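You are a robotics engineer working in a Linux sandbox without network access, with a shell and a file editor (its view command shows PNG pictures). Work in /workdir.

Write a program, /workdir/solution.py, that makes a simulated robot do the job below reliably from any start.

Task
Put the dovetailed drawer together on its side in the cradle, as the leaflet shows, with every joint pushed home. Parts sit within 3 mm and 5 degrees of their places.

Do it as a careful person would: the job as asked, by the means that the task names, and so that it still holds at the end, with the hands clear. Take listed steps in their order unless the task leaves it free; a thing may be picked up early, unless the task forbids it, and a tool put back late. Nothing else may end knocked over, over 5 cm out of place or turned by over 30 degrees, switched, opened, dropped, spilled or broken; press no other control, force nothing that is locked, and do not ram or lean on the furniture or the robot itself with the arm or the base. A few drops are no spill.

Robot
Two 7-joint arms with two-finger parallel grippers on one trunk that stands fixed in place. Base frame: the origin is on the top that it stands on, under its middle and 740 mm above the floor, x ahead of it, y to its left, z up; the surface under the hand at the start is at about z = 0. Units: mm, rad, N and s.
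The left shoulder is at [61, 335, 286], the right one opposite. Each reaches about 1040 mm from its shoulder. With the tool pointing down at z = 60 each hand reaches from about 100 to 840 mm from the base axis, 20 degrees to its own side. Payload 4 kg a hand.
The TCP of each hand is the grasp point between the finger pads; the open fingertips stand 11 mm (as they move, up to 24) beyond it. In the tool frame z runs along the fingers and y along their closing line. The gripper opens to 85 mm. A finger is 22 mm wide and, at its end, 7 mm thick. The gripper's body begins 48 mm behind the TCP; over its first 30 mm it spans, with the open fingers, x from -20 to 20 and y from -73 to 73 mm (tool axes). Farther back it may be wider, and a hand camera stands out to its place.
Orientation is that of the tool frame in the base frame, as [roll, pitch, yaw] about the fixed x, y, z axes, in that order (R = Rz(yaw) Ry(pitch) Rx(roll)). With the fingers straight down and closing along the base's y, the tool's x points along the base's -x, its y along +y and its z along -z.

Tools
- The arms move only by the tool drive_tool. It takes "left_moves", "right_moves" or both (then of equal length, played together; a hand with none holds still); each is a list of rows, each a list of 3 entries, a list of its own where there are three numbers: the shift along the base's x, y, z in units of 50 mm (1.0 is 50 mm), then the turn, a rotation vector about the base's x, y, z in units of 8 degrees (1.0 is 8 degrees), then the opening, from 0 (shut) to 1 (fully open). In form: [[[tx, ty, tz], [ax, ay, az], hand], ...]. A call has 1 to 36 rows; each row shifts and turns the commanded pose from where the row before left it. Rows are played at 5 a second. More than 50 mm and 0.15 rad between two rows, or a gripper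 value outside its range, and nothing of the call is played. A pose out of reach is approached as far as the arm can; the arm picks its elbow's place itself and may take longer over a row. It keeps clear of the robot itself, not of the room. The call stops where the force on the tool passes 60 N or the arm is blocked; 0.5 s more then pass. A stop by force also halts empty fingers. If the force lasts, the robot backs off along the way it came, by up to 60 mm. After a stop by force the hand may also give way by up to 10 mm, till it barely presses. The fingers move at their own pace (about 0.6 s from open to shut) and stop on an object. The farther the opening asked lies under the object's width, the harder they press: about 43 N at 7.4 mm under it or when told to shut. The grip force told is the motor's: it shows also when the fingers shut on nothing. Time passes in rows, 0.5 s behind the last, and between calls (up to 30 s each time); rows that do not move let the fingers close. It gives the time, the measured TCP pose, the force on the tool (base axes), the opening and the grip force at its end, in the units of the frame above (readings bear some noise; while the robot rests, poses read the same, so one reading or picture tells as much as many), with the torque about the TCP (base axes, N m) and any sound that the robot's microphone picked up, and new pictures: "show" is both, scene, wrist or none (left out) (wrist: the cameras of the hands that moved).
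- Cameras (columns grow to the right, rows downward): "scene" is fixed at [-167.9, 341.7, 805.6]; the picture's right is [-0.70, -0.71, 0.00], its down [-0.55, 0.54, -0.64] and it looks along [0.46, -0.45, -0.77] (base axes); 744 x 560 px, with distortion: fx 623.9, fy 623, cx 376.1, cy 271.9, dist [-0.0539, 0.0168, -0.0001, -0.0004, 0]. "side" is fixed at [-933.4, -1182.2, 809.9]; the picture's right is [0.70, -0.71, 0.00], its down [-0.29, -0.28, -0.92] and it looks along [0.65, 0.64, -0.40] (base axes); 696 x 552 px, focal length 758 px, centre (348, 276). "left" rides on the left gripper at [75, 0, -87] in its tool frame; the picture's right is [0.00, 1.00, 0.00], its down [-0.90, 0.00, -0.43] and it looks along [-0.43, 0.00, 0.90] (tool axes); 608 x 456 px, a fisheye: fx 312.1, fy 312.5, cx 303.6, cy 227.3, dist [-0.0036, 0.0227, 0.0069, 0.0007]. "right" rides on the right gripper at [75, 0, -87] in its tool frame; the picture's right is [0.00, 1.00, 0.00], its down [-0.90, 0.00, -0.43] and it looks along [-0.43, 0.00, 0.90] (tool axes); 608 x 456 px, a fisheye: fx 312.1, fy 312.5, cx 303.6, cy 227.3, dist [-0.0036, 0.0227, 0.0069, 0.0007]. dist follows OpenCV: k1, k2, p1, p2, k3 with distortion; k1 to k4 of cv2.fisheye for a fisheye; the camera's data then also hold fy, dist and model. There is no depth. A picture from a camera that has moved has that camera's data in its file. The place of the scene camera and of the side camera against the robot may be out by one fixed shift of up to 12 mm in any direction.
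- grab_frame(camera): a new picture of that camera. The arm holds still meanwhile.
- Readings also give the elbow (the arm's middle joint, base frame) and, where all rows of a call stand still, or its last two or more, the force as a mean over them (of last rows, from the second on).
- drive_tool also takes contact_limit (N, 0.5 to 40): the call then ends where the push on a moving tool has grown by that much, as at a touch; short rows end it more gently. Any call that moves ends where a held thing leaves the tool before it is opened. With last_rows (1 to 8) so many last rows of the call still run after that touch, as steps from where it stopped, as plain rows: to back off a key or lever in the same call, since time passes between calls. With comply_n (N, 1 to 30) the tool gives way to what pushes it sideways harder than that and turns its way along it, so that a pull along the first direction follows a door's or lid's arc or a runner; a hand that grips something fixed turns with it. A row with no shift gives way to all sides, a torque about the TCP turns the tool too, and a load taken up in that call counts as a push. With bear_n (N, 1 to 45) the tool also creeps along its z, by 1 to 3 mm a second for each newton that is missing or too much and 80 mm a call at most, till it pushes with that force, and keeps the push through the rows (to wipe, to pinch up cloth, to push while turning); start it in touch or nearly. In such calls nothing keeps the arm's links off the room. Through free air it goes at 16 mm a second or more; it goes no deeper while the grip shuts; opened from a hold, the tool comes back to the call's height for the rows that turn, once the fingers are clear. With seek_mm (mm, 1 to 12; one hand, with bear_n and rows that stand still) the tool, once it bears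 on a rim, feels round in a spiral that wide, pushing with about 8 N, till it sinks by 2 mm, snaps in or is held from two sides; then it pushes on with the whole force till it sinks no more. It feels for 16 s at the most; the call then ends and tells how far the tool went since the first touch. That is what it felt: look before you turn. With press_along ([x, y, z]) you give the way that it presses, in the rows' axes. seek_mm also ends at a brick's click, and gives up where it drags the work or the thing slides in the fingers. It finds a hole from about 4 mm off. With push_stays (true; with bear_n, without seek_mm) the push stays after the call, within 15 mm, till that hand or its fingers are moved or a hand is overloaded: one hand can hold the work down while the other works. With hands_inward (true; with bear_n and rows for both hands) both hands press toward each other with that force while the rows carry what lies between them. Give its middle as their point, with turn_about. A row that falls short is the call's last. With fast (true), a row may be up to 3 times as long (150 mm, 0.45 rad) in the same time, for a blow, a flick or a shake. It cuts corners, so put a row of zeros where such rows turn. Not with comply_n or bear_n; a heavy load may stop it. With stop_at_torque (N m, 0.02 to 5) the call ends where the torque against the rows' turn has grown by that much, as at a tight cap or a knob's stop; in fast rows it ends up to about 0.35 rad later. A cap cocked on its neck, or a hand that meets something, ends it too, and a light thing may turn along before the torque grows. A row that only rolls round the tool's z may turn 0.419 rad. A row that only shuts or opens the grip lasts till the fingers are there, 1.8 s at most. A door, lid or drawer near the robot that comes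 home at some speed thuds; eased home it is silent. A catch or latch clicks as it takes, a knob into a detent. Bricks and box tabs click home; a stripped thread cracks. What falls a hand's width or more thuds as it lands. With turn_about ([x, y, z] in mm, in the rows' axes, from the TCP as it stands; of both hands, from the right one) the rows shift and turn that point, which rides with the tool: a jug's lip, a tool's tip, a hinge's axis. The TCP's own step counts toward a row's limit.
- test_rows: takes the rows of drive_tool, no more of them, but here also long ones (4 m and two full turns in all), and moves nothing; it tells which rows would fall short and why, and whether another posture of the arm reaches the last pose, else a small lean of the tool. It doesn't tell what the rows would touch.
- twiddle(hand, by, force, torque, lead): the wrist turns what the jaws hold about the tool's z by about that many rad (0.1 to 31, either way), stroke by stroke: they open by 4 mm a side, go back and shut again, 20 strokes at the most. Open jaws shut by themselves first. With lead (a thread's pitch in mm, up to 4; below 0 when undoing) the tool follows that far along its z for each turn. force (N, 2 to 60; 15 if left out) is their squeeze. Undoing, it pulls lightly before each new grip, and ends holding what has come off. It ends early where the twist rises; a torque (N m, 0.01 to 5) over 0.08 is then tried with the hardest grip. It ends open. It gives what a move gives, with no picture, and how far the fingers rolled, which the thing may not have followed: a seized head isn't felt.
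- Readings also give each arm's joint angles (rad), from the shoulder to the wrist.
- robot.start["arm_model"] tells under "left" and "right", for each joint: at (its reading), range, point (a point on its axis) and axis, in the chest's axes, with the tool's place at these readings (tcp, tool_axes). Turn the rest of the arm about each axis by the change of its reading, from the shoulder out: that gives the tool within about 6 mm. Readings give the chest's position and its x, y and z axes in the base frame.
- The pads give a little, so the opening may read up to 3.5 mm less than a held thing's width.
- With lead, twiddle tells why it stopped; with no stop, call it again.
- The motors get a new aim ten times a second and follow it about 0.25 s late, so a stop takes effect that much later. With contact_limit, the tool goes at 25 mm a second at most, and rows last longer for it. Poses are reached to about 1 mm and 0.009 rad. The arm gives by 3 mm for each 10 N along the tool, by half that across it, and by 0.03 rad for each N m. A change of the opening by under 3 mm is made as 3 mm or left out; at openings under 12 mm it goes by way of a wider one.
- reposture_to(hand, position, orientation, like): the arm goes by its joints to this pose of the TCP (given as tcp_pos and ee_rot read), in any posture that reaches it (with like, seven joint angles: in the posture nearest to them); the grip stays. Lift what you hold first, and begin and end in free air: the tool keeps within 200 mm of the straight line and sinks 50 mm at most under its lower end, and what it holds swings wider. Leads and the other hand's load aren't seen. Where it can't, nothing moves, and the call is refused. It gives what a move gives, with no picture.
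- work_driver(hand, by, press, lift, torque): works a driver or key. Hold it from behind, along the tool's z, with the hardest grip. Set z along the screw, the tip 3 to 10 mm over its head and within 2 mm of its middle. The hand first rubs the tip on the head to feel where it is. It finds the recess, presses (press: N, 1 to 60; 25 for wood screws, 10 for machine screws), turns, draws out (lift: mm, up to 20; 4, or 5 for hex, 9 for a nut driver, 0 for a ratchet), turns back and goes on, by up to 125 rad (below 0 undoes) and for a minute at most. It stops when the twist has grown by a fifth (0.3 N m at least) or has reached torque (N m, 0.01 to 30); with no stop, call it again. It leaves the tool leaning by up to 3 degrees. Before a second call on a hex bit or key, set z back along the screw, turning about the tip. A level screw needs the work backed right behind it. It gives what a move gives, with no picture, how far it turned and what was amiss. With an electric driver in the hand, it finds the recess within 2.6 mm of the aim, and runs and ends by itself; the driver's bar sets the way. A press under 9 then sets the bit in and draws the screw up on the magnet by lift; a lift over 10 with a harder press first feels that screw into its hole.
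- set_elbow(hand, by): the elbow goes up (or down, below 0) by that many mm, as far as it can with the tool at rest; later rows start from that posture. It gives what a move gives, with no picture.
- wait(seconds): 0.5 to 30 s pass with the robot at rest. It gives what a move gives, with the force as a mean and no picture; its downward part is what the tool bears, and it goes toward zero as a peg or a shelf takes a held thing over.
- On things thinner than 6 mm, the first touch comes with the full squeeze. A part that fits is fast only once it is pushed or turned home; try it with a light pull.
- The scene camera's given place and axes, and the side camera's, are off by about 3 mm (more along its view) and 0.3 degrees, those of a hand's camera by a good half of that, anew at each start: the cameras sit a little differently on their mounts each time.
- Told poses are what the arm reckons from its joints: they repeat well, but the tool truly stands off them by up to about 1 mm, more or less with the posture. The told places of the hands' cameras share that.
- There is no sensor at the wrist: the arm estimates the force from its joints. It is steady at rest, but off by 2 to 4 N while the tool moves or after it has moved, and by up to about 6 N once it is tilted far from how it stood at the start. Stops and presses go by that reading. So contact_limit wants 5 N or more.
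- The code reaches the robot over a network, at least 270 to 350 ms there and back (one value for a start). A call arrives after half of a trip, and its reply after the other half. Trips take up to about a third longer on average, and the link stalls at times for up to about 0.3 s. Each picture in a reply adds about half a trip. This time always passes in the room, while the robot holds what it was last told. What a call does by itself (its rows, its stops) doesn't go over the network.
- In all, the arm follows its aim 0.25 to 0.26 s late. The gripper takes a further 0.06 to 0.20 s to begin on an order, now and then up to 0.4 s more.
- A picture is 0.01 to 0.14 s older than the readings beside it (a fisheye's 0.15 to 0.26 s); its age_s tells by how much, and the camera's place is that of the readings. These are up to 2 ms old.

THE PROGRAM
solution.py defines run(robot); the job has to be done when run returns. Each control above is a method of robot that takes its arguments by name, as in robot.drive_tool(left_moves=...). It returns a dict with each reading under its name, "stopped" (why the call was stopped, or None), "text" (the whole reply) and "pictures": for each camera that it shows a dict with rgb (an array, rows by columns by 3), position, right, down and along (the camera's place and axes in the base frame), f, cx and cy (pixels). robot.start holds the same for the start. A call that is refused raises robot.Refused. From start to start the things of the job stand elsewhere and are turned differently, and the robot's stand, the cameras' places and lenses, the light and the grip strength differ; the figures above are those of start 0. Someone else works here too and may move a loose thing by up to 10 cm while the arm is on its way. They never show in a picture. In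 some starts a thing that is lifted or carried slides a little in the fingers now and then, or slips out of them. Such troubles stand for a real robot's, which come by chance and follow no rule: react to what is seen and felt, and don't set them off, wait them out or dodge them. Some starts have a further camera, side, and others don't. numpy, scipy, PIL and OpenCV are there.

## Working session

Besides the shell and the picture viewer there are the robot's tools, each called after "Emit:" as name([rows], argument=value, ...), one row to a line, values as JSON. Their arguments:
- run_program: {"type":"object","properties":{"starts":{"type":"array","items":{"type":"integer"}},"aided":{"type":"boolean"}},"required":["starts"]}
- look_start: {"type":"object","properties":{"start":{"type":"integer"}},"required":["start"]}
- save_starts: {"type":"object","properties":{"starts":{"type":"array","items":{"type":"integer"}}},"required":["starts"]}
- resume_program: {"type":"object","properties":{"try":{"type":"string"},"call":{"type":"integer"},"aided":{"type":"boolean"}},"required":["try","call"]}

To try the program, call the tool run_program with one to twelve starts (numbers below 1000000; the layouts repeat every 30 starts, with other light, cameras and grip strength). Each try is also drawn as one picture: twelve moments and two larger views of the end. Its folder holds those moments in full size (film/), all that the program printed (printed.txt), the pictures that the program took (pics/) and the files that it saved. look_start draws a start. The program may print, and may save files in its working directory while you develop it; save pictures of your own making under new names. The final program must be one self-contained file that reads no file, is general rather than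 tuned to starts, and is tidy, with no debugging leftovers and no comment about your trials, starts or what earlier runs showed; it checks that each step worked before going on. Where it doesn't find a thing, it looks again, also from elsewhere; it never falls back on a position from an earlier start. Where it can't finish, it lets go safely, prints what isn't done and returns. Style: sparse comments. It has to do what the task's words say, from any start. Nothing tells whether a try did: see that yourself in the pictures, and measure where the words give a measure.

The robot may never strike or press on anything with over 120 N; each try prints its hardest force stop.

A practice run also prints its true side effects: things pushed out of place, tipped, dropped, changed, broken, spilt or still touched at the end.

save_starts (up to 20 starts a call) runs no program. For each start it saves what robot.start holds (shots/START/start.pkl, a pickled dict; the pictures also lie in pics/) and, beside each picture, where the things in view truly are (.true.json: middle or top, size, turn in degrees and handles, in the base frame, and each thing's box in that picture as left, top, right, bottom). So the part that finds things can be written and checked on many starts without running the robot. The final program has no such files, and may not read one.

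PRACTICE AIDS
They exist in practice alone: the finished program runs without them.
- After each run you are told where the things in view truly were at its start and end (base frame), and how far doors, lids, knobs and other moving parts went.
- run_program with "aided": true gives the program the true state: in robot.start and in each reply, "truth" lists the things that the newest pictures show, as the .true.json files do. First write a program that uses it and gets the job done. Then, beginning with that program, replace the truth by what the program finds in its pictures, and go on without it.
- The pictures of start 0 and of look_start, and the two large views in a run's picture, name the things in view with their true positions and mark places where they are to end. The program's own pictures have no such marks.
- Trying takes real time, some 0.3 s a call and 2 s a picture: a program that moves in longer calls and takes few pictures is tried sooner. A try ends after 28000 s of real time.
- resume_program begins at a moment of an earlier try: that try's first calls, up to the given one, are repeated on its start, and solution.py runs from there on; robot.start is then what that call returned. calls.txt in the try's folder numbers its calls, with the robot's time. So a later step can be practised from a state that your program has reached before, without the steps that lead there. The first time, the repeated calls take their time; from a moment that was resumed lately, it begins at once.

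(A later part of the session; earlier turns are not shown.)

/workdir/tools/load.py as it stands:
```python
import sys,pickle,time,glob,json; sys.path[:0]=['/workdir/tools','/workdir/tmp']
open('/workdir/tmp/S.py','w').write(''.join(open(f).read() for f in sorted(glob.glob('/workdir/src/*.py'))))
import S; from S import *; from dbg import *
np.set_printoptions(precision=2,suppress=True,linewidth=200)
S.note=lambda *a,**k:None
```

```bash
cd /workdir; sed -n 1,330p src/g_job.py
```

```text
# ---------------------------------------------------------------- the job

ORDER = ("front", "back", "bottom", "first divider", "second divider", "upper side")
RAILS = Solid(cradle_pieces())
LOOKOUTS = {"right": [(410, -360), (410, -110), (230, -130), (230, -430)],
            "left": [(410, 300), (410, 80), (230, 60), (230, 250)]}
PARKING = {"left": pose([300, 450, 360], DOWN), "right": pose([300, -520, 360], DOWN)}
DRAWER_TOP = 129
# how far a fitted part may shift and turn about its foot
PLAYS = {FRONT: (0.3, 0.6, 0.2, 0.01, 0.003, 0.008), BACK: (0.3, 0.6, 0.2, 0.01, 0.003, 0.008),
         PANEL: (0.3, 0.5, 0.2, 0.002, 0.004, 0.002), DIVIDER: (1.5, 0.25, 0.2, 0.003, 0.003, 0.006),
         UPPER: (0.5, 1, 0.5, 0.005, 0.005, 0.004)}
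# how far along x and y a part is swayed when it stands on something short of its seat
SWEEPS = {FRONT: (0.3, 0.6), BACK: (0.3, 0.6), PANEL: (1.1, 0), DIVIDER: (0, 0.9), UPPER: (0.8, 0.8)}


class Job:
    def __init__(self, robot):
        self.hands = [Hand(robot, "right"), Hand(robot, "left")]
        self.things = make_things()
        self.cradle, self.parts = self.things["cradle"], [self.things[name] for name in ORDER]
        self.views, self.sights, self.frame = [], [], None
        self.rng, self.doubt = np.random.default_rng(0), 0

    def known(self, *but):
        held = [hand.load for hand in self.hands]
        return [t for t in self.things.values() if t.pose is not None and t not in but and t not in held]

    def fitted(self):
        return [part for part in self.parts if part.fitted]

    # ---- getting about

    @staticmethod
    def bulk(load=None, hold=None):
        """Corners of the hand and its load, in the tool's frame."""
        points = hand_solid(85).corners
        return np.vstack([points, apply(hold, load.bounds)]) if load else points

    def skyline(self):
        return max([DRAWER_TOP] + [apply(t.pose, t.bounds)[:, 2].max() for t in self.known()])

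    def raised(self, tool, bulk, extra=0):
        """The pose above, at which the hand and its load pass over everything."""
        return shifted(tool, max(0, self.skyline() + HEADROOM + extra - apply(tool, bulk)[:, 2].min()) * Z)

    def sweeps_clear(self, hand, start, end, bulk):
        swept = np.array([apply(hand.arm.tool_at(q), bulk) for q in np.linspace(start, end, 16)])
        low = swept[swept[..., 2] < TALL]
        return swept[..., 2].min() > self.skyline() + 9 and STAND.gaps(swept.reshape(-1, 3)).min() > 8 and \
            low[:, 0].max(initial=0) < max(swept[[0, -1], :, 0].max(), 400) + 15

    def cross(self, hand, goal, *then):
        """Gets above the goal, or gives the rows that do; None if there is no way."""
        bulk = self.bulk(hand.load, hand.hold)
        for extra in (0, 45, 90, 135):
            start, end = (self.raised(T, bulk, extra) for T in (hand.aim, goal))
            joints = hand.arm.posture([end, goal, *then])[1]
            if joints is None:
                return None
            if np.abs(joints - hand.joints).max() < 0.45:
                return hand.path(hand.aim, start) + [start] + hand.path(start, end) + [end]
            short = start[2, 3] > hand.aim[2, 3] + 1 and hand.play(hand.path(hand.aim, start))
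            if self.sweeps_clear(hand, hand.joints, joints, bulk) and hand.swing(end, joints):
                note("swing", hand.name, extra=extra, t=hand.reply["time_s"])
                return [end]
            if short:
                break
        return None

    def travel(self, hand, goal, *then, show=None):
        """Up, across and down to the goal, in a posture that suits the poses to come; False if out of reach."""
        for other in self.hands:
            if other is not hand and goal is not PARKING[hand.name]:
                self.park(other)
        joints = hand.arm.posture([goal, *then])[1]
        if joints is None:
            return False
        way = self.cross(hand, goal, *then)
        for share in (0.5, 0.25, 0.75):
            if way is None:
                spin = spin_of(hand.arm.tool_at(hand.joints + share * (joints - hand.joints))[:3, :3] @ DOWN)
                y = hand.aim[1, 3] + share * (goal[1, 3] - hand.aim[1, 3])
                note("via", hand.name, share=share, y=y, spin=spin)
                self.drive(hand, self.cross(hand, pose([300, 0.7 * y + 0.3 * hand.arm.shoulder[1], 250], turn(spin * Z) @ DOWN)) or [])
                way = self.cross(hand, goal, *then)
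        if way:
            self.drive(hand, way + hand.path(way[-1], goal) + [goal], show)
        return bool(way)

    @staticmethod
    def drive(hand, poses, show=None):
        stopped = hand.play(poses, show)
        if stopped:
            raise Setback(f"the {hand.name} hand was stopped on its way: {stopped}")

    def rise(self, hand):
        goal = self.raised(hand.aim, self.bulk(hand.load, hand.hold))
        if goal[2, 3] > hand.aim[2, 3] + 1:
            hand.move(goal, pace=20, rest=0)

    def park(self, hand):
        if np.linalg.norm(hand.aim[:3, 3] - PARKING[hand.name][:3, 3]) > 20:
            self.travel(hand, PARKING[hand.name])

    def nearest_hand(self, point):
        return min(self.hands, key=lambda hand: np.linalg.norm((hand.tool[:3, 3] + hand.arm.shoulder) / 2 - point))

    def look_from(self, hand, spot):
        self.rise(hand)
        hand.opening = 1
        for yaw in (0, -0.4, 0.4, -0.8, 0.8):
            if self.travel(hand, pose(spot, turn(yaw * Z) @ DOWN), show="wrist"):
                return [hand.view()]
        return []

    def look_round(self, point):
        hand = min(self.hands, key=lambda h: np.linalg.norm(h.arm.shoulder - point))
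        return [view for x, y in point[:2] + [(-20, -70), (-20, 70), (60, 0)]
                for view in self.look_from(hand, [np.clip(x, 160, 430), y, 250])]

    # ---- finding

    def survey(self, lost=None, last=None):
        """Looks over the whole top, and closely round where a thing was lost; finds all that has moved or is missing."""
        dx, dy = self.rng.uniform((-40, -40), (10, 40)) if self.views else (0, 0)
        self.views = [view for hand in self.hands for x, y in LOOKOUTS[hand.name]
                      for view in self.look_from(hand, [x + dx, y + dy, 330])]
        if last is not None:
            self.views += self.look_round(last[:3, 3] + (dx, dy, 0))
        for thing in self.known(self.cradle, *self.fitted()):
            if not self.follow(thing, best_views(thing.pose, self.views, 4)):
                thing.pose = None
        for thing in self.things.values():
            if thing.pose is None:
                self.accept(thing, locate(thing, self.views, self.known(), last if thing is lost else None))

    def accept(self, thing, fit):
        if fit is None or fit.merit < (FAIR if thing.loose or thing is self.cradle else 0.3):
            return False
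        thing.pose = fit.pose
        return True

    def follow(self, thing, views, flips=True):
        """Updates a thing's pose if these views show it near where it was."""
        known = self.known(thing)
        return self.accept(thing, polish(thing, refine(thing, thing.pose, views, known, 4, 0.05), views, known, 4, flips))

    def find(self, thing):
        last, thing.pose = thing.pose, None
        for _ in range(3):
            self.survey(thing, last)
            if thing.pose is not None:
                return
        raise Setback(f"the {thing.name} is nowhere to be seen")

    # ---- checking

    def examine(self, part, views):
        """Fits a part as it may stand in its joints: at home, too high or leaning."""
        spread = np.multiply(PLAYS[part.shape], (1.5, 1.5, 0, 1, 1, 1)) + (0, 0, 5, 0.08 * (part.shape is not PANEL), 0, 0)
        starts = [(rise, 0) for rise in (0, GROOVE_DEPTH, PIN_LENGTH) if rise <= part.entry]
        starts += [(0, lean) for lean in (-0.2, -0.13, -0.06, 0.06, 0.13, 0.2) if part.half[1] < 50]
        home, known, foot = self.frame @ part.home, self.known(part), pose(-part.half[2] * Z)
        fit = max((fit_pose(part, home, views, known, spread, foot, (0, 0, rise, lean, 0, 0)) for rise, lean in starts),
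                  key=lambda f: f.evidence)
        for flip in part.unlike[1:]:
            turned = fit_pose(part, fit.pose @ flip, views, known, PLAYS[part.shape])
            if turned.evidence > fit.evidence + 40:
                fit.pose, fit.merit = turned.pose, 0
        return fit

    def review(self):
        """Looks into the drawer from its open side, and notes which parts lean or are out of their joints."""
        if not self.fitted() or self.strays():
            return
        centre, upper = self.cradle.pose[:3, 3], self.parts[-1]
        hand = self.nearest_hand(centre)
        views = [view for dy in (-45, 45) for view in self.look_from(hand, [centre[0] - 50, centre[1] + dy, 210])]
        self.frame = fit_pose(self.cradle, self.cradle.pose, views, self.known(self.cradle), [1.5, 1.5, 0.7, 0.002, 0.002, 0.004]).pose
        covered = self.parts[2:5] if upper.fitted else []
        for part in self.fitted():
            part.pose = self.frame @ part.home
        for part in [p for p in self.fitted() if p not in covered]:
            fit = self.examine(part, views)
            rise, lean = fit.x[2], abs(fit.x[3])
            part.pose, part.leans = fit.pose, lean > 2 * DEG and part is not upper
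            part.fitted = fit.merit > FAIR and rise + lean * HALF_LENGTH * (part is upper) < 2.2
            note("review", part.name, fit=fit, layout=fit.layout, off=fit.x[:6], ok=part.fitted, leans=part.leans)
            if not part.fitted:
                print(f"The {part.name} isn't home.")
        upper.fitted = upper.fitted and all(p.fitted and not p.leans for p in self.parts)

    def straighten(self, part):
        """Shuts the fingers gently round the place where a leaning board should stand."""
        print(f"The {part.name} leans; setting it upright.")
        goal = self.frame @ part.home @ pose((part.half[2] - 6) * Z, DOWN)
        hand, span = self.nearest_hand(goal[:3, 3]), 2 * part.half[1]
        opening = 46 if part.shape is DIVIDER else 66
        self.rise(hand)
        hand.opening = opening / 85
        if not self.travel(hand, shifted(goal, 45 * Z), goal) or hand.move(goal, pace=5, contact_limit=7):
            raise Setback(f"the fingers can't get round the {part.name}")
        for width in np.arange(opening, span - 5, -5):
            hand.grip(width)
        self.release(hand, span)

    # ---- planning

    @staticmethod
    def takes(part, start, planner):
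        """The grasps that are free with the part at this pose, with their costs."""
        found = [(g.cost + planner.cost(start @ inv(g.hold), g.opening, g.span), g) for g in grasps(part, start)]
        return [(cost, g) for cost, g in found if cost < np.inf and fits_in_hand(part, g)]

    def strain(self, hand, part, grasp, start, goal):
        """How awkward the arm's postures are at both ends of a move, and how far its joints turn between them."""
        start, end = (T @ inv(grasp.hold) for T in (start, goal))
        bulk = self.bulk(part, grasp.hold)
        placing, after = hand.arm.posture([self.raised(end, bulk, 45), end])
        taking, before = (0, hand.joints) if hand.load or after is None else \
            hand.arm.posture([self.raised(start, bulk, 45), start @ pose(-100 * Z), start])
        if before is None or after is None:
            return np.inf
        return taking + placing + 0.5 * np.abs(after - before).max() + np.linalg.norm(hand.arm.shoulder - start[:3, 3]) / 500

    def ways(self, part, start, takes, goals, planner, hands):
        """Yields a hand, a grasp and a goal for each goal that can be reached, cheapest first."""
        queue, served = [], set()
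        takes, goals = ([(cost + self.doubt * self.rng.random(), item) for cost, item in items] for items in (takes, goals))
        for (i, (taking, grasp)), (j, (placing, goal)) in itertools.product(enumerate(takes), enumerate(goals)):
            tool = goal @ inv(grasp.hold)
            lever = np.linalg.norm(np.cross(tool[:3, 3] - goal[:3, 3], Z))
            heapq.heappush(queue, (taking + placing + 1.5 * planner.cost(tool, grasp.span + 10, grasp.span) + lever / 25, i, j, -1))
        while queue and queue[0][0] < np.inf:
            cost, i, j, k = heapq.heappop(queue)
            grasp, goal = takes[i][1], goals[j][1]
            if j not in served and k < 0:
                for k, hand in enumerate(hands):
                    heapq.heappush(queue, (cost - 1 + self.strain(hand, part, grasp, start, goal), i, j, k))
            elif j not in served:
                served.add(j)
                yield hands[k], grasp, goal

    def resting_places(self, part):
        """Lists of places to leave a part at: turned as it goes in, tipped over, and lying as it does now."""
        if part.shape is PANEL:
            block = self.things["panel block"]
            slots = [] if block.pose is None else [pose([*block.pose[:2, 3], SLOT_FLOOR + 52], block.pose[:3, :3])]
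            return [[(0, slot @ flip) for slot in slots for flip in part.alike]]
        floor = Floor(self.views, self.known(part))
        upright = [flip[:3, :3] for flip in part.alike if flip[0, 0] > 0]
        tipped = [turn(90 * DEG * axis) for axis in ((X, -X) if part.shape is UPPER else (X, Y, -Y))]
        lying = [part.pose[:3, :3]] * bool(rests(part, part.pose))
        return [[place for R in attitudes for yaw in COMPASS[::2] for place in floor.places(part, turn(yaw * Z) @ R)]
                for attitudes in (upright, tipped, lying)]

    def way_home(self, part, start, takes, planner):
        homes = [(0, self.cradle.pose @ part.home @ flip) for flip in part.alike]
        return next(self.ways(part, start, [t for t in takes if suits_fitting(part, t[1])], homes, planner, self.hands), None)

    def way_on(self, part, start, takes, planner, stages, hands):
        """A move to a resting place from which the part can go home, if need be by way of earlier stages."""
        for stage, goals in enumerate(stages):
            for way in itertools.islice(self.ways(part, start, takes, goals, planner, hands), 8):
                then = part, way[2], self.takes(part, way[2], planner), planner
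                if self.way_home(*then) or self.way_on(*then, stages[:stage], self.hands):
                    return way
        return None

    def carry(self, part, fit=True):
        """Fits a part if it can be held the right way for that, or else sets it down elsewhere for a better hold."""
        planner = Planner(part, self.known(part))
        state = part, part.pose, self.takes(part, part.pose, planner), planner
        direct = fit and self.way_home(*state)
        way = direct or self.way_on(*state, self.resting_places(part), self.hands)
        if not way:
            raise Setback(f"there is no way to take hold of the {part.name}", part)
        hand, grasp, goal = way
        note("plan", part.name, hand=hand.name, span=grasp.span, direct=bool(direct), start=twist_of(part.pose @ inv(grasp.hold) @ pose(R=DOWN)), end=twist_of(goal @ inv(grasp.hold) @ pose(R=DOWN)))
        self.pick(hand, part, grasp)
        if direct:
            self.insert(hand, part, goal)
        else:
            self.lift(hand)
            self.set_down(hand, part, goal)

    def put_away(self, hand):
        part = hand.load
        part.pose = hand.tool @ hand.hold
        state = part, part.pose, [(0, Grasp(hand.hold, hand.grasp.span, 0, 0))], Planner(part, self.known(part))
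        way = self.way_on(*state, self.resting_places(part), [hand])
        if not way:
            raise Setback(f"there is no place to put the {part.name}")
        self.set_down(hand, part, way[2])

    # ---- handling

    def pick(self, hand, part, grasp):
        self.rise(hand)
        hand.opening, views = grasp.opening / 85, []
        for back in (100, 50):
            before, goal = part.pose, part.pose @ inv(grasp.hold) @ pose(-back * Z)
            if views:
                hand.move(goal, rest=2, show="wrist")
            elif not self.travel(hand, goal, goal @ pose(back * Z), show="wrist"):
                raise Setback(f"the {part.name} is out of reach", part)
            views.append(hand.view())
            seen = self.follow(part, views, flips=False)
            note("approach", part.name, off=twist_of(inv(before) @ part.pose))
            if not seen:
                raise Setback(f"the {part.name} isn't where it was seen", part)
            if angle_between(part.pose, before) > 0.25 or np.linalg.norm((part.pose - before)[:3, 3]) > 15:
                raise Setback(f"the {part.name} lies otherwise than was thought")
        goal = part.pose @ inv(grasp.hold)
        goal[2, 3] += max(0, 1.5 - apply(goal, hand_solid(int(grasp.span)).corners)[:, 2].min())
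        hand.move(goal @ pose(-45 * Z), rest=0)
        if hand.move(goal, pace=6, contact_limit=8) and np.linalg.norm((hand.tool - goal)[:3, 3]) > 3:
            note("met", part.name, off=twist_of(inv(goal) @ hand.tool), f=hand.force, text=hand.reply["stopped"])
            hand.move(goal @ pose(-60 * Z), pace=15)
            raise Setback(f"the fingers met something on their way to the {part.name}", part)
        hand.grip(0)
        note("grip", part.name, width=hand.width, squeeze=hand.squeeze, force=hand.force)
        if not grasp.least < hand.width < grasp.span + 5:
            hand.grip(grasp.opening)
            hand.move(goal @ pose(-60 * Z), pace=15)
            raise Setback(f"the fingers missed the {part.name}", part)
        off = twist_of(inv(hand.tool) @ part.pose @ inv(grasp.hold))
```

```bash
cd /workdir; sed -n 331,620p src/g_job.py; cat tools/n.sh tools/tr.py tools/ov.py tools/resume.py tools/e5.py tools/x_drop.py tools/t23.py tools/base.py; cat tmp/p1.py | head -30
```

```text
        hand.gripped = hand.hold = twist(off * (1, 0, 1, 0, 1, 0)) @ grasp.hold
        hand.load, hand.grasp = part, grasp

    @staticmethod
    def lift(hand):
        hand.move(shifted(hand.aim, 30 * Z), pace=10, rest=0)

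    @staticmethod
    def follow_slip(hand, view):
        """Finds whether the load has slid or tipped between the pads, and notes where it is now."""
        down = unit(-hand.tool[2, :3] * (1, 0, 1))

        def slide(x):
            return pose(x[0] * down + x[1] * np.cross(Y, down), turn(x[2] * Y))

        def layout(x):
            return [(view, hand.load.shape, inv(hand.mount) @ slide(x) @ hand.hold, [view.hand])]

        fit = firm = Fit(layout, (0.8, 0.7, 0.006), (3, 2, 1.4, 1))
        for spread, tips in (((8, 1, 0.015), [0]), ((8, 4, 0.1), [-0.25, -0.1, 0.1, 0.25])):
            tries = [Fit(layout, spread, start=(drop, 0, tip)) for drop in (0, 4, 8) for tip in tips]
            best = max((f for f in tries if f.x[0] > -2), key=lambda f: f.evidence, default=fit)
            fit = best if best.evidence > fit.evidence + 5 + 0.06 * firm.count else fit
        slid = fit is not firm or np.hypot(*fit.x[:2]) > 1.5
        note("slip", hand.load.name, firm=firm, x=firm.x * (1, 1, 1e3), best=fit, bx=fit.x * (1, 1, 1e3), moved=slid)
        if slid:
            hand.hold, hand.gripped = slide(fit.x) @ hand.hold, slide(fit.x) @ hand.gripped
            view.gripped = hand.gripped
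        return slid

    def set_down(self, hand, part, goal):
        def above(height, dx=0):
            return shifted(goal @ pose(dx * X), height * Z) @ inv(hand.hold)

        if not self.travel(hand, above(45), above(0), show="wrist"):
            raise Setback(f"the place for the {part.name} is out of reach")
        self.follow_slip(hand, hand.view())
        for dx in (0, 1.5, -1.5, 3, -3, 0) if part.shape is PANEL else (0,):
            hand.move(above(28, dx), pace=10)
            hand.move(above(-8, dx), pace=2, contact_limit=6)
            note("down", part.name, off=twist_of(inv(goal) @ hand.tool @ hand.hold), f=hand.force)
            if (hand.tool @ hand.hold)[2, 3] < goal[2, 3] + 12:
                break
        part.pose = goal
        self.release(hand, hand.grasp.span)
        if not self.follow(part, self.look_round(goal[:3, 3])):
            raise Setback(f"the {part.name} didn't stay where it was put", part)

    @staticmethod
    def release(hand, span):
        hand.load = None
        hand.grip(span + 12)
        hand.move(hand.aim @ pose(-80 * Z), pace=20)

    # ---- fitting

    def sight(self, hand):
        """Takes a picture, and measures the lower side, the fitted parts and the held part against each other."""
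        view = hand.view()
        slid, self.sights = self.follow_slip(hand, view), self.sights[-3:] + [view]
        fitted = self.fitted()
        shapes = [SIDE] + [p.shape for p in fitted + [hand.load]]

        def poses(x, view):
            frame, *plays, held = [twist(part) for part in x.reshape(-1, 6)]
            frame = self.cradle.pose @ frame
            stood = [frame @ pose(p.home[:3, 3] * (1, 1, 0)) @ T @ pose(p.home[2, 3] * Z) for p, T in zip(fitted, plays)]
            return [frame, *stood, view.tool @ held @ view.gripped]

        def layout(x):
            scenes = [(view, [(shape, view.from_base @ T) for shape, T in zip(shapes, poses(x, view))]) for view in self.sights]
            return [(view, shape, T, [view.hand, (RAILS, placed[0][1])] + placed[:i] + placed[i + 1:])
                    for view, placed in scenes for i, (shape, T) in enumerate(placed)]

        spread = [2, 2, 1, 0.003, 0.003, 0.005] + [s for p in fitted for s in PLAYS[p.shape]] + [0.6, 0.2, 0.7, 0.003, 0.005, 0.003]
        start = np.r_[twist_of(inv(self.cradle.pose) @ self.frame), np.zeros(len(spread) - 12), twist_of(hand.hold @ inv(hand.gripped))]
        fit = Fit(layout, spread, (6, 4, 3, 2, 1.4, 1, 1), start)
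        self.frame, *rest = poses(fit.x, view)
        for part, T in zip(fitted + [hand.load], rest):
            part.pose = T
        hand.hold = inv(hand.tool) @ hand.load.pose
        note("sight", hand.load.name, fit=fit, layout=layout, x=[fit.x[:6], fit.x[-6:]])
        return slid

    def seat(self, part):
        """Where the part has to go; the bottom and the upper side follow the front and the back."""
        T = part.home
        if part.half[1] > 50:
            level = (0, 0, INNER_HEIGHT / 2)
            a, b = (apply(inv(self.frame) @ end.pose, level) - apply(end.home, level) for end in self.parts[:2])
            T = pose((a + b) / 2 * (1, 1, 0), turn((b - a)[0] / (2 * HALF_LENGTH - BOARD) * Z)) @ T
        return pose((self.frame @ T)[:3, 3], turn(spin_of((self.frame @ T)[:3, :3]) * Z))

    def over(self, hand, height, offset=(0, 0)):
        return self.seat(hand.load) @ pose([*offset, height]) @ inv(hand.hold)

    def miss(self, hand):
        return twist_of(inv(self.seat(hand.load)) @ hand.tool @ hand.hold)

    def measure(self, hand, part):
        """Sights the part against its joints from beside them, where it doesn't hide them, and then from over them."""
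        if part.shape is UPPER:
            camera = inv(hand.hold) @ hand.mount
            eye, ray = camera[:3, 3], camera[:3, :3] @ (0, -0.2, 1)
            seen = eye[1] - ray[1] * eye[2] / min(ray[2], -0.5)
            asides = [(-66, end.home[1, 3] - seen) for end in self.parts[:2]]
        else:
            asides = [(-12, 0) if part.shape is PANEL else (-8 * (part.shape is DIVIDER), np.sign(part.home[1, 3]) * 14)]
        for _ in range(3):
            hand.move(self.over(hand, part.entry + 16), pace=8, rest=0, contact_limit=10)
            if part.shape is DIVIDER:
                self.touch_off(hand, asides[0])
            for offset in asides:
                hand.move(self.over(hand, part.entry + 16, offset), pace=25, rest=2, show="wrist")
                self.sight(hand)
            hand.move(self.over(hand, part.entry + 16), pace=25, rest=0)
            hand.move(self.over(hand, part.entry + 7, (-1, 0)), pace=8, rest=2, show="wrist", contact_limit=10)
            # the upper side slides along its length, where it has play
            if not self.sight(hand) or part.shape is UPPER:
                return

    def touch_off(self, hand, offset):
        """Feels how far a divider has slid, which its edge hardly shows, by standing it on the lower side."""
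        entry = hand.load.entry
        hand.move(self.over(hand, entry + 16, offset), pace=15, rest=0)
        touched = hand.move(self.over(hand, entry - 4, offset), pace=2, contact_limit=7)
        slid = self.miss(hand)[2] - entry
        note("touch", hand.load.name, slid=slid, f=hand.force, stop=bool(touched))
        if touched and abs(slid) > 1.5:
            hand.gripped = hand.hold = inv(hand.tool) @ shifted(hand.tool @ hand.hold, -slid * Z)
            self.sights = []

    def line_up(self, hand, height, offset, slack):
        part = hand.load
        foot = box(*np.c_[-part.half, part.half])[::2]
        hand.land(self.over(hand, height, offset), apply(hand.hold, foot), slack, self.rng)
        note("lined", part.name, miss=self.miss(hand))

    def sink(self, hand, height, pace=1.0, limit=7):
        """Straight down to a height above the seat; False if the part stands on something before that."""
        stop = hand.move(shifted(hand.aim, (height - self.miss(hand)[2]) * Z), pace, contact_limit=limit)
        note("sink", hand.load.name, to=height, miss=self.miss(hand), f=hand.force, stop=bool(stop))
        return self.miss(hand)[2] < max(height, 0) + 2

    def sway(self, hand, top, bottom, sweep, rows, middle=(0, 0)):
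        """Sinks while going to and fro, so that an edge finds its groove."""
        phases = self.rng.uniform(0, 2 * np.pi, 2) + np.outer(np.arange(rows), (0.6, 0.45))
        heights, offsets = np.linspace(top, bottom, rows), middle + np.multiply(sweep, np.sin(phases))
        way = [shifted(hand.aim, (top - self.miss(hand)[2]) * Z)] + [self.over(hand, h, d) for h, d in zip(heights, offsets)]
        stop = hand.play(way + [self.over(hand, bottom, middle)] * 2, contact_limit=10)
        note("sway", hand.load.name, to=bottom, miss=self.miss(hand), f=hand.force, stop=bool(stop))
        return self.miss(hand)[2] < max(bottom, 0) + 2

    def bed_in(self, hand, scales):
        sweep = np.array(SWEEPS[hand.load.shape])
        return self.sink(hand, -2, limit=9) or any(self.sway(hand, self.miss(hand)[2] + 2, -2, k * sweep, 26) for k in scales)

    def enter(self, hand, part, slack, offsets, scales):
        """Lines the part up just above its joints and tries places round there till it goes in."""
        slid = False
        for attempt, offset in enumerate(offsets):
            if attempt % 2 == 0 or slid and part.shape is not UPPER:
                self.measure(hand, part)
            self.line_up(hand, part.entry + 3, offset, slack)
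            if (part.entry < 5 or self.sink(hand, part.entry - 5)) and self.bed_in(hand, scales):
                return True
            slid = self.follow_slip(hand, hand.view())
            if slid and self.miss(hand)[2] < part.entry - 3 and self.bed_in(hand, scales):
                return True
            hand.move(shifted(hand.aim, (part.entry + 6 - self.miss(hand)[2]) * Z), pace=4, rest=0)
            self.sights = []
        return False

    def slide_bottom(self, hand, part):
        """The front and the back give way to the bottom, and drop onto its ends as it sways past their grooves."""
        self.measure(hand, part)
        self.line_up(hand, part.entry + 4, (0, 0), (0.35, 0.5))
        if self.sink(hand, 76, 2) and self.sway(hand, 76, 38, (1.3, 0), 53, (-0.4, 0)):
            self.sink(hand, 8, 2)
        # a slide doesn't show on the bottom's edge, so the review has the last word
        return self.miss(hand)[2] < 30 and (self.bed_in(hand, (0.6, 1, 1.4, 0.8, 1.8, 1)) or self.miss(hand)[2] < 12)

    def bring_in(self, hand, part):
        self.lift(hand)
        self.frame, self.sights = self.cradle.pose, []
        for other in self.fitted():
            other.pose = self.frame @ other.home
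        aside = (-45, 0) if part.half[1] > 50 else (-14 * (part.shape is DIVIDER), -np.sign(part.home[1, 3]) * 18)
        if not self.travel(hand, self.over(hand, part.entry + 45, aside), self.over(hand, 0), show="wrist"):
            raise Setback("the cradle is out of reach")
        self.sight(hand)
        hand.move(self.over(hand, part.entry + 45, (-6, 0)), pace=15)
        steps = np.array([0, 0.4, -0.4, -0.8, 0, 0.8, 1.2, -1.2])[:, None]
        if part.shape is PANEL:
            return self.slide_bottom(hand, part)
        if part.shape is DIVIDER:
            return self.enter(hand, part, (0.5, 0.15), steps[:5] * (0, 1), (0.8, 1.4))
        if part.shape is UPPER:
            return self.enter(hand, part, (0.25, 0.35), steps[:6] * (1, 0), (0.7, 1, 1.4, 1))
        return self.enter(hand, part, (0.2, 0.35), steps * (1, 0), (1,))

    def insert(self, hand, part, goal):
        flip = min(part.alike, key=lambda f: angle_between(self.cradle.pose @ part.home @ f, goal))
        hand.gripped = hand.hold = hand.hold @ flip
        if not (self.nearly_home(part, 7, 0.05) and self.bed_in(hand, (0.7, 1.2)) or self.bring_in(hand, part)):
            raise Setback(f"the {part.name} doesn't go home")
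        hand.move(shifted(hand.aim, -4 * Z), pace=2, rest=2)
        note("press", part.name, miss=self.miss(hand), force=hand.force)
        hand.move(shifted(hand.aim, max(0, hand.tool[2, 3] - hand.aim[2, 3] - 1) * Z), pace=2)
        note("relax", part.name, miss=self.miss(hand), force=hand.force)
        part.pose, part.fitted = hand.tool @ hand.hold, True
        self.release(hand, hand.grasp.span)

    # ---- the whole

    def nearly_home(self, part, rise, lean):
        home, foot = (self.cradle.pose if self.frame is None else self.frame) @ part.home, -part.half[2] * Z
        T = min((part.pose @ flip for flip in part.alike), key=lambda T: angle_between(T, home))
        return angle_between(T, home) < lean and (np.abs(apply(inv(home) @ T, foot) - foot) < (4, 4, rise)).all()

    def strays(self):
        """The parts that lie on the drawer or in it without being fitted, highest first."""
        def on_drawer(part):
            points = apply(inv(self.cradle.pose) @ part.pose, part.core)
            return (np.abs(points[:, :2]) < (HALF_WIDTH + 6, HALF_LENGTH + 6)).all(1).any()
        return sorted((p for p in self.known(*self.fitted()) if p.loose and on_drawer(p)), key=lambda p: -p.pose[2, 3])

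    def advance(self, part):
        """One step toward getting this part home."""
        if self.cradle.pose is None:
            self.find(self.cradle)
        strays = [p for p in self.strays() if p is not part]
        if strays:
            self.carry(strays[0], fit=False)
        elif part.fitted:
            self.straighten(part)
        else:
            if part.pose is None:
                self.find(part)
            self.carry(part)
        self.review()

    def recover(self, lost):
        for hand in self.hands:
            self.rise(hand)
            if hand.load:
                self.put_away(hand)
        if lost and not lost.fitted:
            self.find(lost)
            lost.fitted = self.nearly_home(lost, 3, 0.25)
        self.review()

    def work(self):
        trouble = None
        for _ in range(60):
            try:
                if trouble:
                    self.recover(trouble.lost)
                trouble, part = None, next((p for p in self.parts if p.leans or not p.fitted), None)
                if part is None:
                    break
                self.advance(part)
                self.doubt = 0
            except Setback as why:
                print(f"Setback: {why}.")
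                note("SETBACK", str(why))
                trouble, self.doubt = why, self.doubt + 0.7 * (why.lost is None or self.doubt > 0) + 0.01
                self.setbacks += 1
                if self.doubt > 3:
                    return
        for hand in self.hands:
            self.park(hand)

    def run(self):
        self.setbacks = 0
        for hand in self.hands:
            hand.calibrate(hand.view())
            hand.move(pose([*hand.aim[:2, 3], max(340, hand.aim[2, 3])], hand.aim[:3, :3]))
        self.survey()
        self.work()


def run(robot):
    Job(robot).run()
# n.sh RUN FROM COUNT : the main lines of a run's notes
grep -E "plan|SETB|FORCED|STOP|REFUS|down|grip|met |via|review|accept (${4:-zzz})" runs/$1/notes.txt | sed 's/it found no way there; nothing moved//; s/\.[0-9][0-9]\([] ]\)/\1/g' | cut -c1-150 | tail -n +$2 | head -$3
"tr.py RUN idx... : truth of drawer parts relative to the lower side"
import sys,pickle,numpy as np
log=pickle.load(open(f'/workdir/runs/{sys.argv[1]}/log.pkl','rb'))
low=None
for i,(t,d,k) in enumerate(log):
    tr=k.get('truth') or []
    for t in tr:
        if t['name']=='lower drawer side': low=np.array(t['centre'])
    if str(i) in sys.argv[2:]:
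        print(i,'low',low,' '.join('%s%s t%d;'%(t['name'].replace('drawer','').strip()[:5],(np.array(t['centre'])-low).astype(int).tolist(),t['tilt']) for t in tr if ('drawer' in t['name'] or 'divider' in t['name']) and 'leaf' not in t['name'] and 'lower' not in t['name']))
from logs import *
run=sys.argv[1]; log=load_log(run); sc=float(sys.argv[2]); ims=[]
roi=[int(a) for a in sys.argv[3].split(',')] if ',' in sys.argv[3] else None
for a in sys.argv[4:]:
    raw=a.endswith('r'); i=int(a.rstrip('r')); _,v,k=log[i]
    im=cv2.resize((255*(v.rgb/255)**0.75).astype(np.uint8),None,fx=sc,fy=sc,interpolation=cv2.INTER_CUBIC)
    if not raw:
      for n,T,idx,hits in k.get('overlay',[]):
        uv=v.project(apply(T,getattr(S,n).points[idx]))
        for p,h in zip(uv,hits): cv2.circle(im,tuple(int(round(c*16)) for c in (p+0.5)*sc-0.5),int(16*max(.8,sc/3.5)),(0,160,255) if h>0.5 else (255,0,0),-1,cv2.LINE_AA,4)
    if roi: im=im[int(roi[1]*sc):int(roi[3]*sc),int(roi[0]*sc):int(roi[2]*sc)].copy()
    cv2.putText(im,a,(5,22),0,.8,(255,255,0),2); ims.append(im)
sheet(ims,'tmp/a.png',1900)
"""resume.py RUN VIEW [experiment.py] : builds solution.py that starts from the state logged at that view"""
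import sys,pickle,glob,base64
log=pickle.load(open(f'/workdir/runs/{sys.argv[1]}/log.pkl','rb')); i=int(sys.argv[2]); k=log[i][2]
st=dict(things={n:(None if p is None else p.tolist(),f) for n,(p,f) in k['things'].items()},hand=k['hand'],load=k['load'],hold=None if k['hold'] is None else k['hold'].tolist(),
        mounts={e[2]['hand']:e[1]['mount'].tolist() for e in log[:i+1] if e is log[i] or e is not log[0] and e is not log[1]},width=k['width'],extra=k.get('extra'))
src=''.join(open(f).read() for f in sorted(glob.glob('/workdir/src/*.py')))+open('/workdir/tools/x_debug.py').read()
src+='\nSTATE='+repr(st).replace('np.True_','True').replace('np.False_','False')+'''
def begin(job):
    for n,(p,f) in STATE['things'].items(): job.things[n].pose=None if p is None else np.array(p); job.things[n].fitted=f
    for h in job.hands:
        h.mount=np.array(STATE['mounts'].get(h.name,MOUNT))
        if h.name==STATE['hand']:
            me=h
            if STATE['load']: h.load=job.things[STATE['load']]; h.gripped=h.hold=np.array(STATE['hold']); h.grasp=Grasp(h.hold,h.width,h.width,0); h.opening=0
    job.frame=job.cradle.pose; job.setbacks=0
    return me
'''
src+=open(sys.argv[3]).read() if len(sys.argv)>3 else '\ndef experiment(job,hand): job.work()\n'
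open('/workdir/solution.py','w').write(src); print('call',k['call'],k['hand'],k['load'])

def tr(hand,tag):
    v=hand.view(); T=hand.robot.grab_frame(camera='scene').get('truth') or []
    T={t['name']:t for t in (hand.reply.get('truth') or [])+T}
    print(tag,'miss',fmt(JOB[0].miss(hand)),hand.force,' '.join('%s%s t%d'%(n[-6:],[int(c) for c in T[n]['centre']],T[n]['tilt']) for n in ('lower drawer side','drawer front','drawer back','drawer bottom') if n in T))
def experiment(job,hand):
    hand.move(hand.aim,show='wrist'); tr(hand,'start')
    for dz in (4,6,10,20):
        hand.move(shifted(hand.aim,dz*Z),pace=3,show='wrist'); tr(hand,dz)

# forced drops, for practice only
_lift=Job.lift; DROPPED=set()
def lift(hand):
    _lift(hand); job=JOB[0]; part=hand.load
    if part.name in FORCE and part.name not in DROPPED:
        DROPPED.add(part.name); rng=np.random.default_rng(int(abs(hand.tool[:3,3].sum())*1000))
        top=job.raised(hand.aim,job.bulk(part,hand.hold)); f=rng.uniform(0,1.4)
        hand.move(shifted(hand.aim,min(f,1)*(top-hand.aim)[:3,3]),rest=0)
        if f>1: hand.move(shifted(hand.aim,np.r_[(f-1)*(job.cradle.pose-hand.aim)[:2,3],0]),rest=0)
        note('FORCED',part.name,f=f)
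        hand.grip(hand.width+5); hand.grip(0); hand.play([hand.aim]*3)
Job.lift=staticmethod(lift)
# t23.py RUN VIEW PART [twist]: offline plan from a logged state
from logs import *
class R:
    def __init__(s,n): s.start=pickle.load(open(f'shots/{n%30}/start.pkl','rb'))
def job_at(run,i):
    log=load_log(run); job=Job(R(int(run.split('start')[1]))); job.views=[v for t,v,k in log[2:10]]
    for n,(p,f) in log[i][2]['things'].items(): job.things[n].pose,job.things[n].fitted=p,f
    return job,log
def chain(job,part):
    for step in range(4):
        t0=time.time(); planner=Planner(part,job.known(part)); state=part,part.pose,job.takes(part,part.pose,planner),planner
        direct=job.way_home(*state); way=direct or job.way_on(*state,job.resting_places(part),job.hands)
        if not way: print('  none; takes',len(state[2]),'%.1fs'%(time.time()-t0)); return False
        h,g,goal=way; a,b=part.pose@inv(g.hold),goal@inv(g.hold)
        print('  ',h.name,'span%d'%g.span,'cost%.1f'%g.cost,a[:3,3].round(),a[:3,2],'->',b[:3,3].round(),b[:3,2],'up',goal[2,:3].round(1),'%.1fs'%(time.time()-t0))
        if direct: return True
        part.pose=goal
if __name__=='__main__':
    job,log=job_at(sys.argv[1],int(sys.argv[2])); part=job.things[sys.argv[3]]
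    if len(sys.argv)>4: part.pose=twist(np.array(eval(sys.argv[4]))*[1,1,1,1e-3,1e-3,1e-3])
    chain(job,part)
import numpy as np, cv2, pickle, time
from scipy.spatial.transform import Rotation as Rot

def rotv(v): return Rot.from_rotvec(np.asarray(v,float)).as_matrix()
def logr(R): return Rot.from_matrix(R).as_rotvec()
def rz(a): return rotv([0,0,a])
DOWN=np.diag([-1.,1,-1])
D=np.radians

class Arm:
    def __init__(s,robot,name,reply):
        s.robot,s.name=robot,name
        s.take(reply); s.opening=min(1,reply[name+'_grip_width']/85)
    def take(s,r):
        n=s.name
        s.p=np.array(r[n+'_tcp_pos'],float); s.R=Rot.from_euler('xyz',r[n+'_ee_rot']).as_matrix()
        s.f=np.array(r[n+'_force']); s.t=np.array(r[n+'_wrist_torque']); s.w=r[n+'_grip_width']; s.q=np.array(r[n+'_joint angles']); s.ff=r[n+'_finger_force']; s.last=r
    def rows(s,dp,dr,step=40,rstep=0.13):
        n=max(1,int(np.ceil(max(np.linalg.norm(dp)/step,np.linalg.norm(dr)/rstep))))
        return [[list(map(float,dp/n/50)),list(map(float,dr/n/D(8))),float(s.opening)] for _ in range(n)]
    def drive(s,rows,**k):
        while rows:
            kk=dict(k)
            if len(rows)>36: kk.pop('show',None)
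            r=s.robot.drive_tool(**{s.name+'_moves':rows[:36]},**kk); s.take(r); rows=rows[36:]
            if r['stopped']: print('STOPPED',r['stopped']); break
        return r
    def go(s,p,R=None,step=40,**k):
        R=s.R if R is None else R
        return s.drive(s.rows(np.array(p,float)-s.p,logr(R@s.R.T),step),**k)
    def snap(s):
        r=s.robot.grab_frame(camera=s.name); return r
def aim(target,dist,yaw,tilt=0):
    "tool pose whose camera looks at the target; tilt is of the tool about its y"
    R=rz(yaw)@rotv([0,tilt,0])@DOWN
    along=R@np.array([-0.4318,0,0.902])
    return np.array(target)-dist*along-R@np.array([75,0,-87.]),R
import re
def sub(path, old, new):
    s=open(path).read(); assert s.count(old)==1,(path,old[:60],s.count(old)); open(path,'w').write(s.replace(old,new))
def between(path,a,b,new):
    s=open(path).read(); i=s.index(a); j=s.index(b,i); open(path,'w').write(s[:i]+new+s[j:])
```

```bash
cd /workdir; ls runs | tr '\n' ' '; echo; grep -H -E "^#[0-9]+ v[0-9]+ (sway|sink) bottom" runs/02[0-7]*/notes.txt | awk -F: '{print $1}' | sort | uniq -c | awk '{printf "%s:%s ", $2, $1}' | sed 's/runs\///g; s/\/notes.txt//g'; echo; grep -n -E "bottom" runs/027_start121/notes.txt | grep -E "sight|lined|sink|sway|plan|slip" | cut -c1-220 | head -40
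```

```text
003_start0 004_start0 005_start0 006_start0 007_start0 008_start0 009_start0 010_start0 010_start1 011_start33 011_start38 011_start40 011_start43 011_start45 011_start50 011_start52 011_start54 011_start56 011_start58 012_start61 012_start66 013_start61 013_start62 013_start66 013_start69 013_start77 013_start85 014_start0 015_start0 016_start0 017_start62 018_start69 019_start69 020_start69 021_start69 022_start101 022_start104 022_start92 022_start93 022_start94 022_start95 022_start97 022_start99 023_start101 024_start101 025_start101 025_start103 025_start104 025_start114 025_start92 025_start94 025_start95 025_start97 026_start103 026_start105 026_start114 026_start120 026_start92 026_start94 027_start121 027_start126 027_start128 027_start133 027_start144 028_start121 
021_start69:6 022_start101:7 022_start93:7 022_start97:7 022_start99:7 025_start101:4 025_start104:4 025_start92:14 025_start94:4 025_start95:4 025_start97:4 026_start105:4 026_start120:4 026_start92:4 026_start94:10 027_start121:10 027_start128:10 
128:#149 v55 plan bottom hand=left span=4.00 direct=True start=[307.31 -98.17 101.16 | -57 -9 271] end=[339.24 70.84 111.17 | 1 -3 1571]
136:#159 v58 slip bottom firm=q0.65 n82 x=[ 0.44  0.02 -0.75] best=q0.65 n82 bx=[ 0.44  0.02 -0.75] moved=False
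137:#159 v58 sight bottom fit=q0.80 n1016 x=([-0.72 0.11 -0.38 | 0 1 -4] [-0.67 -0.03 0.75 | -0 -2 -0])
138:#162 v59 slip bottom firm=q0.64 n82 x=[ 0.59  0.1  -1.59] best=q0.64 n82 bx=[ 0.59  0.1  -1.59] moved=False
139:#162 v59 sight bottom fit=q0.83 n1884 x=([-0.80 -0.06 0.14 | 0 1 -3] [-0.59 -0.03 1.25 | -0 -3 -1])
140:#164 v60 slip bottom firm=q0.71 n82 x=[ 0.57  0.1  -1.74] best=q0.71 n82 bx=[ 0.57  0.1  -1.74] moved=False
141:#164 v60 sight bottom fit=q0.83 n2519 x=([-0.73 0.00 -0.09 | 1 1 -3] [-0.53 -0.03 1.60 | -0 -4 -1])
143:#165 v60 lined bottom miss=[-0.21 0.30 115.80 | 0 1 -1]
144:#166 v60 sink bottom to=76 miss=[0.08 -0.94 77.89 | -10 -2 -1] f=[ 0.1 -0.5  3.3] stop=False
145:#168 v60 sway bottom to=38 miss=[-0.12 0.09 38.79 | -7 -2 -1] f=[0.4 0.6 2. ] stop=False
146:#169 v60 sink bottom to=8 miss=[-0.32 -0.69 28.69 | -9 -2 -1] f=[-0.4  0.3  1.6] stop=True
147:#170 v60 sink bottom to=-2 miss=[-0.14 -0.90 28.59 | -7 4 -1] f=[-0.3  0.4  1.1] stop=True
148:#171 v60 sway bottom to=-2 miss=[0.45 -0.73 28.59 | -3 2 1] f=[-0.2  0.6  1.5] stop=True
149:#172 v60 sway bottom to=-2 miss=[1.84 -0.12 28.70 | -3 9 3] f=[-0.3 -0.4  1.4] stop=True
150:#173 v60 sway bottom to=-2 miss=[1.77 -0.17 28.29 | -4 -4 4] f=[1.6 1.1 2.6] stop=True
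151:#174 v60 sway bottom to=-2 miss=[-0.74 -0.29 28.70 | -2 -13 4] f=[2.7 0.5 0.4] stop=True
152:#175 v60 sway bottom to=-2 miss=[-0.46 0.30 28.60 | 0 2 4] f=[-0.3 -0.8  0.9] stop=True
153:#176 v60 sway bottom to=-2 miss=[1.07 -0.30 28.60 | 0 -4 3] f=[ 2.1 -0.3 -0.2] stop=True
157:#179 v61 slip bottom firm=q0.41 n82 x=[-0.23  0.53  1.1 ] best=q0.41 n82 bx=[-0.23  0.53  1.1 ] moved=False
```

```bash
cd /workdir; export OMP_NUM_THREADS=1 OPENBLAS_NUM_THREADS=1; cat tools/logs.py; PYTHONPATH=tools python tools/ov.py 027_start121 1.5 x 59 60; grep -H -E "(sink bottom to=8|sway bottom to=38|sink bottom to=76)" runs/02[5-7]*/notes.txt | sed 's/runs\///; s/\/notes.txt//' | cut -c1-140
```

```text
from load import *
def load_log(run):
    out=[]
    for tag,d,k in pickle.load(open(glob.glob(f'/workdir/runs/{run}/log.pkl')[0],'rb')):
        v=View.__new__(View); v.__dict__.update(d); v.rgb=v.rgb.astype(np.float32); v.shares=None
        v.hand=(Solid(hand_pieces(k.get('width',85))),inv(v.mount)); out.append((tag,v,k))
    return out
def things(log):
    d={}
    for _,_,k in log:
        for t in k.get('truth') or []: d[(t['name'],tuple(t.get('centre',[0])))]=t
    return list(d.values())
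if __name__=='__main__':
    ims=[]
    for r in sys.argv[1:]:
        ims+=[cv2.resize(v.rgb.astype(np.uint8),None,fx=.78,fy=.78,interpolation=cv2.INTER_AREA) for t,v,k in load_log(r) if t!='start']
    sheet(ims,'tmp/a.png',1920)
025_start101:#124 v32 sink bottom to=76 miss=[0.01 0.03 75.74 | 0 0 -0] f=[-1.  -1.4  1.7] stop=False
025_start101:#126 v32 sway bottom to=38 miss=[-0.89 0.33 37.74 | 0 0 -0] f=[0.7 0.  0.1] stop=False
025_start101:#127 v32 sink bottom to=8 miss=[-0.69 0.03 8.34 | 0 0 -0] f=[ 0.2 -0.4  1.3] stop=False
025_start104:#138 v41 sink bottom to=76 miss=[0.09 -0.09 75.99 | -2 4 -2] f=[-1.9  0.9 -1.7] stop=False
025_start104:#140 v41 sway bottom to=38 miss=[-0.58 -0.38 37.70 | 3 -1 -3] f=[ 0.9  0.9 -2.1] stop=False
025_start104:#141 v41 sink bottom to=8 miss=[-0.58 0.42 7.90 | 3 -1 -3] f=[-0.3  1.2 -2.3] stop=False
025_start92:#102 v28 sink bottom to=76 miss=[-0.04 0.29 75.89 | 1 -1 -1] f=[0.4 1.1 0.6] stop=False
025_start92:#104 v28 sway bottom to=38 miss=[0.08 0.19 37.69 | 1 1 1] f=[-0.6 -0.2  0.5] stop=False
025_start92:#105 v28 sink bottom to=8 miss=[-0.24 0.28 7.79 | 3 -1 -1] f=[-0.3  3.2  1. ] stop=False
025_start92:#142 v36 sink bottom to=76 miss=[-0.18 -0.21 76.03 | 0 2 -0] f=[ 2.3  2.5 -0.4] stop=False
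025_start92:#144 v36 sway bottom to=38 miss=[-0.18 -0.21 38.43 | 0 2 -0] f=[ 0.8  1.3 -1.6] stop=False
025_start92:#145 v36 sink bottom to=8 miss=[-0.28 -0.03 8.03 | 2 2 -0] f=[2.7 1.6 0.2] stop=False
025_start94:#114 v28 sink bottom to=76 miss=[0.01 -0.27 75.94 | -1 -2 -1] f=[-0.2  0.7 -0.8] stop=False
025_start94:#116 v28 sway bottom to=38 miss=[-0.59 -0.37 38.34 | -1 -2 -1] f=[ 0.2  0.1 -0.3] stop=False
025_start94:#117 v28 sink bottom to=8 miss=[0.19 -0.03 7.94 | 0 -4 -1] f=[-0.9  0.8 -1.8] stop=False
025_start95:#133 v43 sink bottom to=76 miss=[-0.13 -0.23 76.16 | 3 1 0] f=[-0.3 -0.5 -0.6] stop=False
025_start95:#135 v43 sway bottom to=38 miss=[-0.37 -0.12 37.86 | 1 2 0] f=[ 0.6 -1.7 -1.3] stop=False
025_start95:#136 v43 sink bottom to=8 miss=[-0.47 0.27 7.76 | 3 2 0] f=[ 0.7  0.5 -0.5] stop=False
025_start97:#93 v28 sink bottom to=76 miss=[-0.35 -0.10 76.50 | -1 1 0] f=[-2.6 -1.9  0.8] stop=False
025_start97:#95 v28 sway bottom to=38 miss=[-0.70 -0.10 37.80 | -1 -0 0] f=[-2.2  0.4  1.8] stop=False
025_start97:#96 v28 sink bottom to=8 miss=[-1.00 0.01 8.30 | -1 -0 0] f=[-3.7 -2.9  0.9] stop=False
026_start105:#216 v73 sink bottom to=76 miss=[0.38 0.13 76.06 | -1 -1 -1] f=[ 0.5 -1.7 -0.3] stop=False
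026_start105:#218 v73 sway bottom to=38 miss=[-0.82 -0.17 37.76 | -1 -1 -1] f=[ 0.6 -1.1  0.3] stop=False
026_start105:#219 v73 sink bottom to=8 miss=[0.08 0.11 8.86 | 1 -1 -1] f=[ 0.2 -2.2  3.5] stop=False
026_start120:#89 v28 sink bottom to=76 miss=[-0.27 0.23 75.84 | -0 0 2] f=[-0.3 -1.3  2.4] stop=False
026_start120:#91 v28 sway bottom to=38 miss=[-0.47 -0.07 37.84 | -0 0 2] f=[-0.2  0.2  0.9] stop=False
026_start120:#92 v28 sink bottom to=8 miss=[-0.67 0.03 7.74 | -0 0 2] f=[0.1 0.5 2.5] stop=False
026_start92:#100 v28 sink bottom to=76 miss=[-0.43 0.01 75.61 | -5 2 -1] f=[0.5 1.2 1. ] stop=False
026_start92:#102 v28 sway bottom to=38 miss=[-0.27 -0.06 38.10 | -2 -4 -1] f=[ 1.6  1.  -1.1] stop=False
026_start92:#103 v28 sink bottom to=8 miss=[-1.01 -0.06 8.00 | -2 -3 -1] f=[ 1.7  2.4 -2. ] stop=False
026_start94:#107 v28 sink bottom to=76 miss=[0.37 -0.18 76.21 | 2 1 -4] f=[-0.2  0.  -1.5] stop=False
026_start94:#109 v28 sway bottom to=38 miss=[0.37 -0.18 37.91 | 2 1 -4] f=[-0.3 -1.2 -0.9] stop=False
026_start94:#110 v28 sink bottom to=8 miss=[-0.29 0.06 8.21 | 3 -0 -2] f=[ 1.   0.2 -1.3] stop=False
027_start121:#166 v60 sink bottom to=76 miss=[0.08 -0.94 77.89 | -10 -2 -1] f=[ 0.1 -0.5  3.3] stop=False
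027_start121:#168 v60 sway bottom to=38 miss=[-0.12 0.09 38.79 | -7 -2 -1] f=[0.4 0.6 2. ] stop=False
027_start121:#169 v60 sink bottom to=8 miss=[-0.32 -0.69 28.69 | -9 -2 -1] f=[-0.4  0.3  1.6] stop=True
027_start128:#177 v57 sink bottom to=76 miss=[-0.28 0.25 75.75 | -4 2 1] f=[-2.   0.1 -1. ] stop=False
027_start128:#179 v57 sway bottom to=38 miss=[-0.02 0.07 37.95 | 1 -4 1] f=[-1.  -1.2  0.3] stop=False
027_start128:#180 v57 sink bottom to=8 miss=[-0.26 -0.12 7.85 | -1 -3 1] f=[-0.2 -1.2 -0.1] stop=FalseTraceback (most recent call last):
  File "/workdir/tools/ov.py", line 1, in <module>
    from logs import *
  File "/workdir/tools/logs.py", line 1, in <module>
    from load import *
  File "/workdir/tools/load.py", line 3, in <module>
    import S; from S import *; from dbg import *
    ^^^^^^^^
  File "/workdir/tmp/S.py", line 6, in <module>
    import cv2
ModuleNotFoundError: No module named 'cv2'
```

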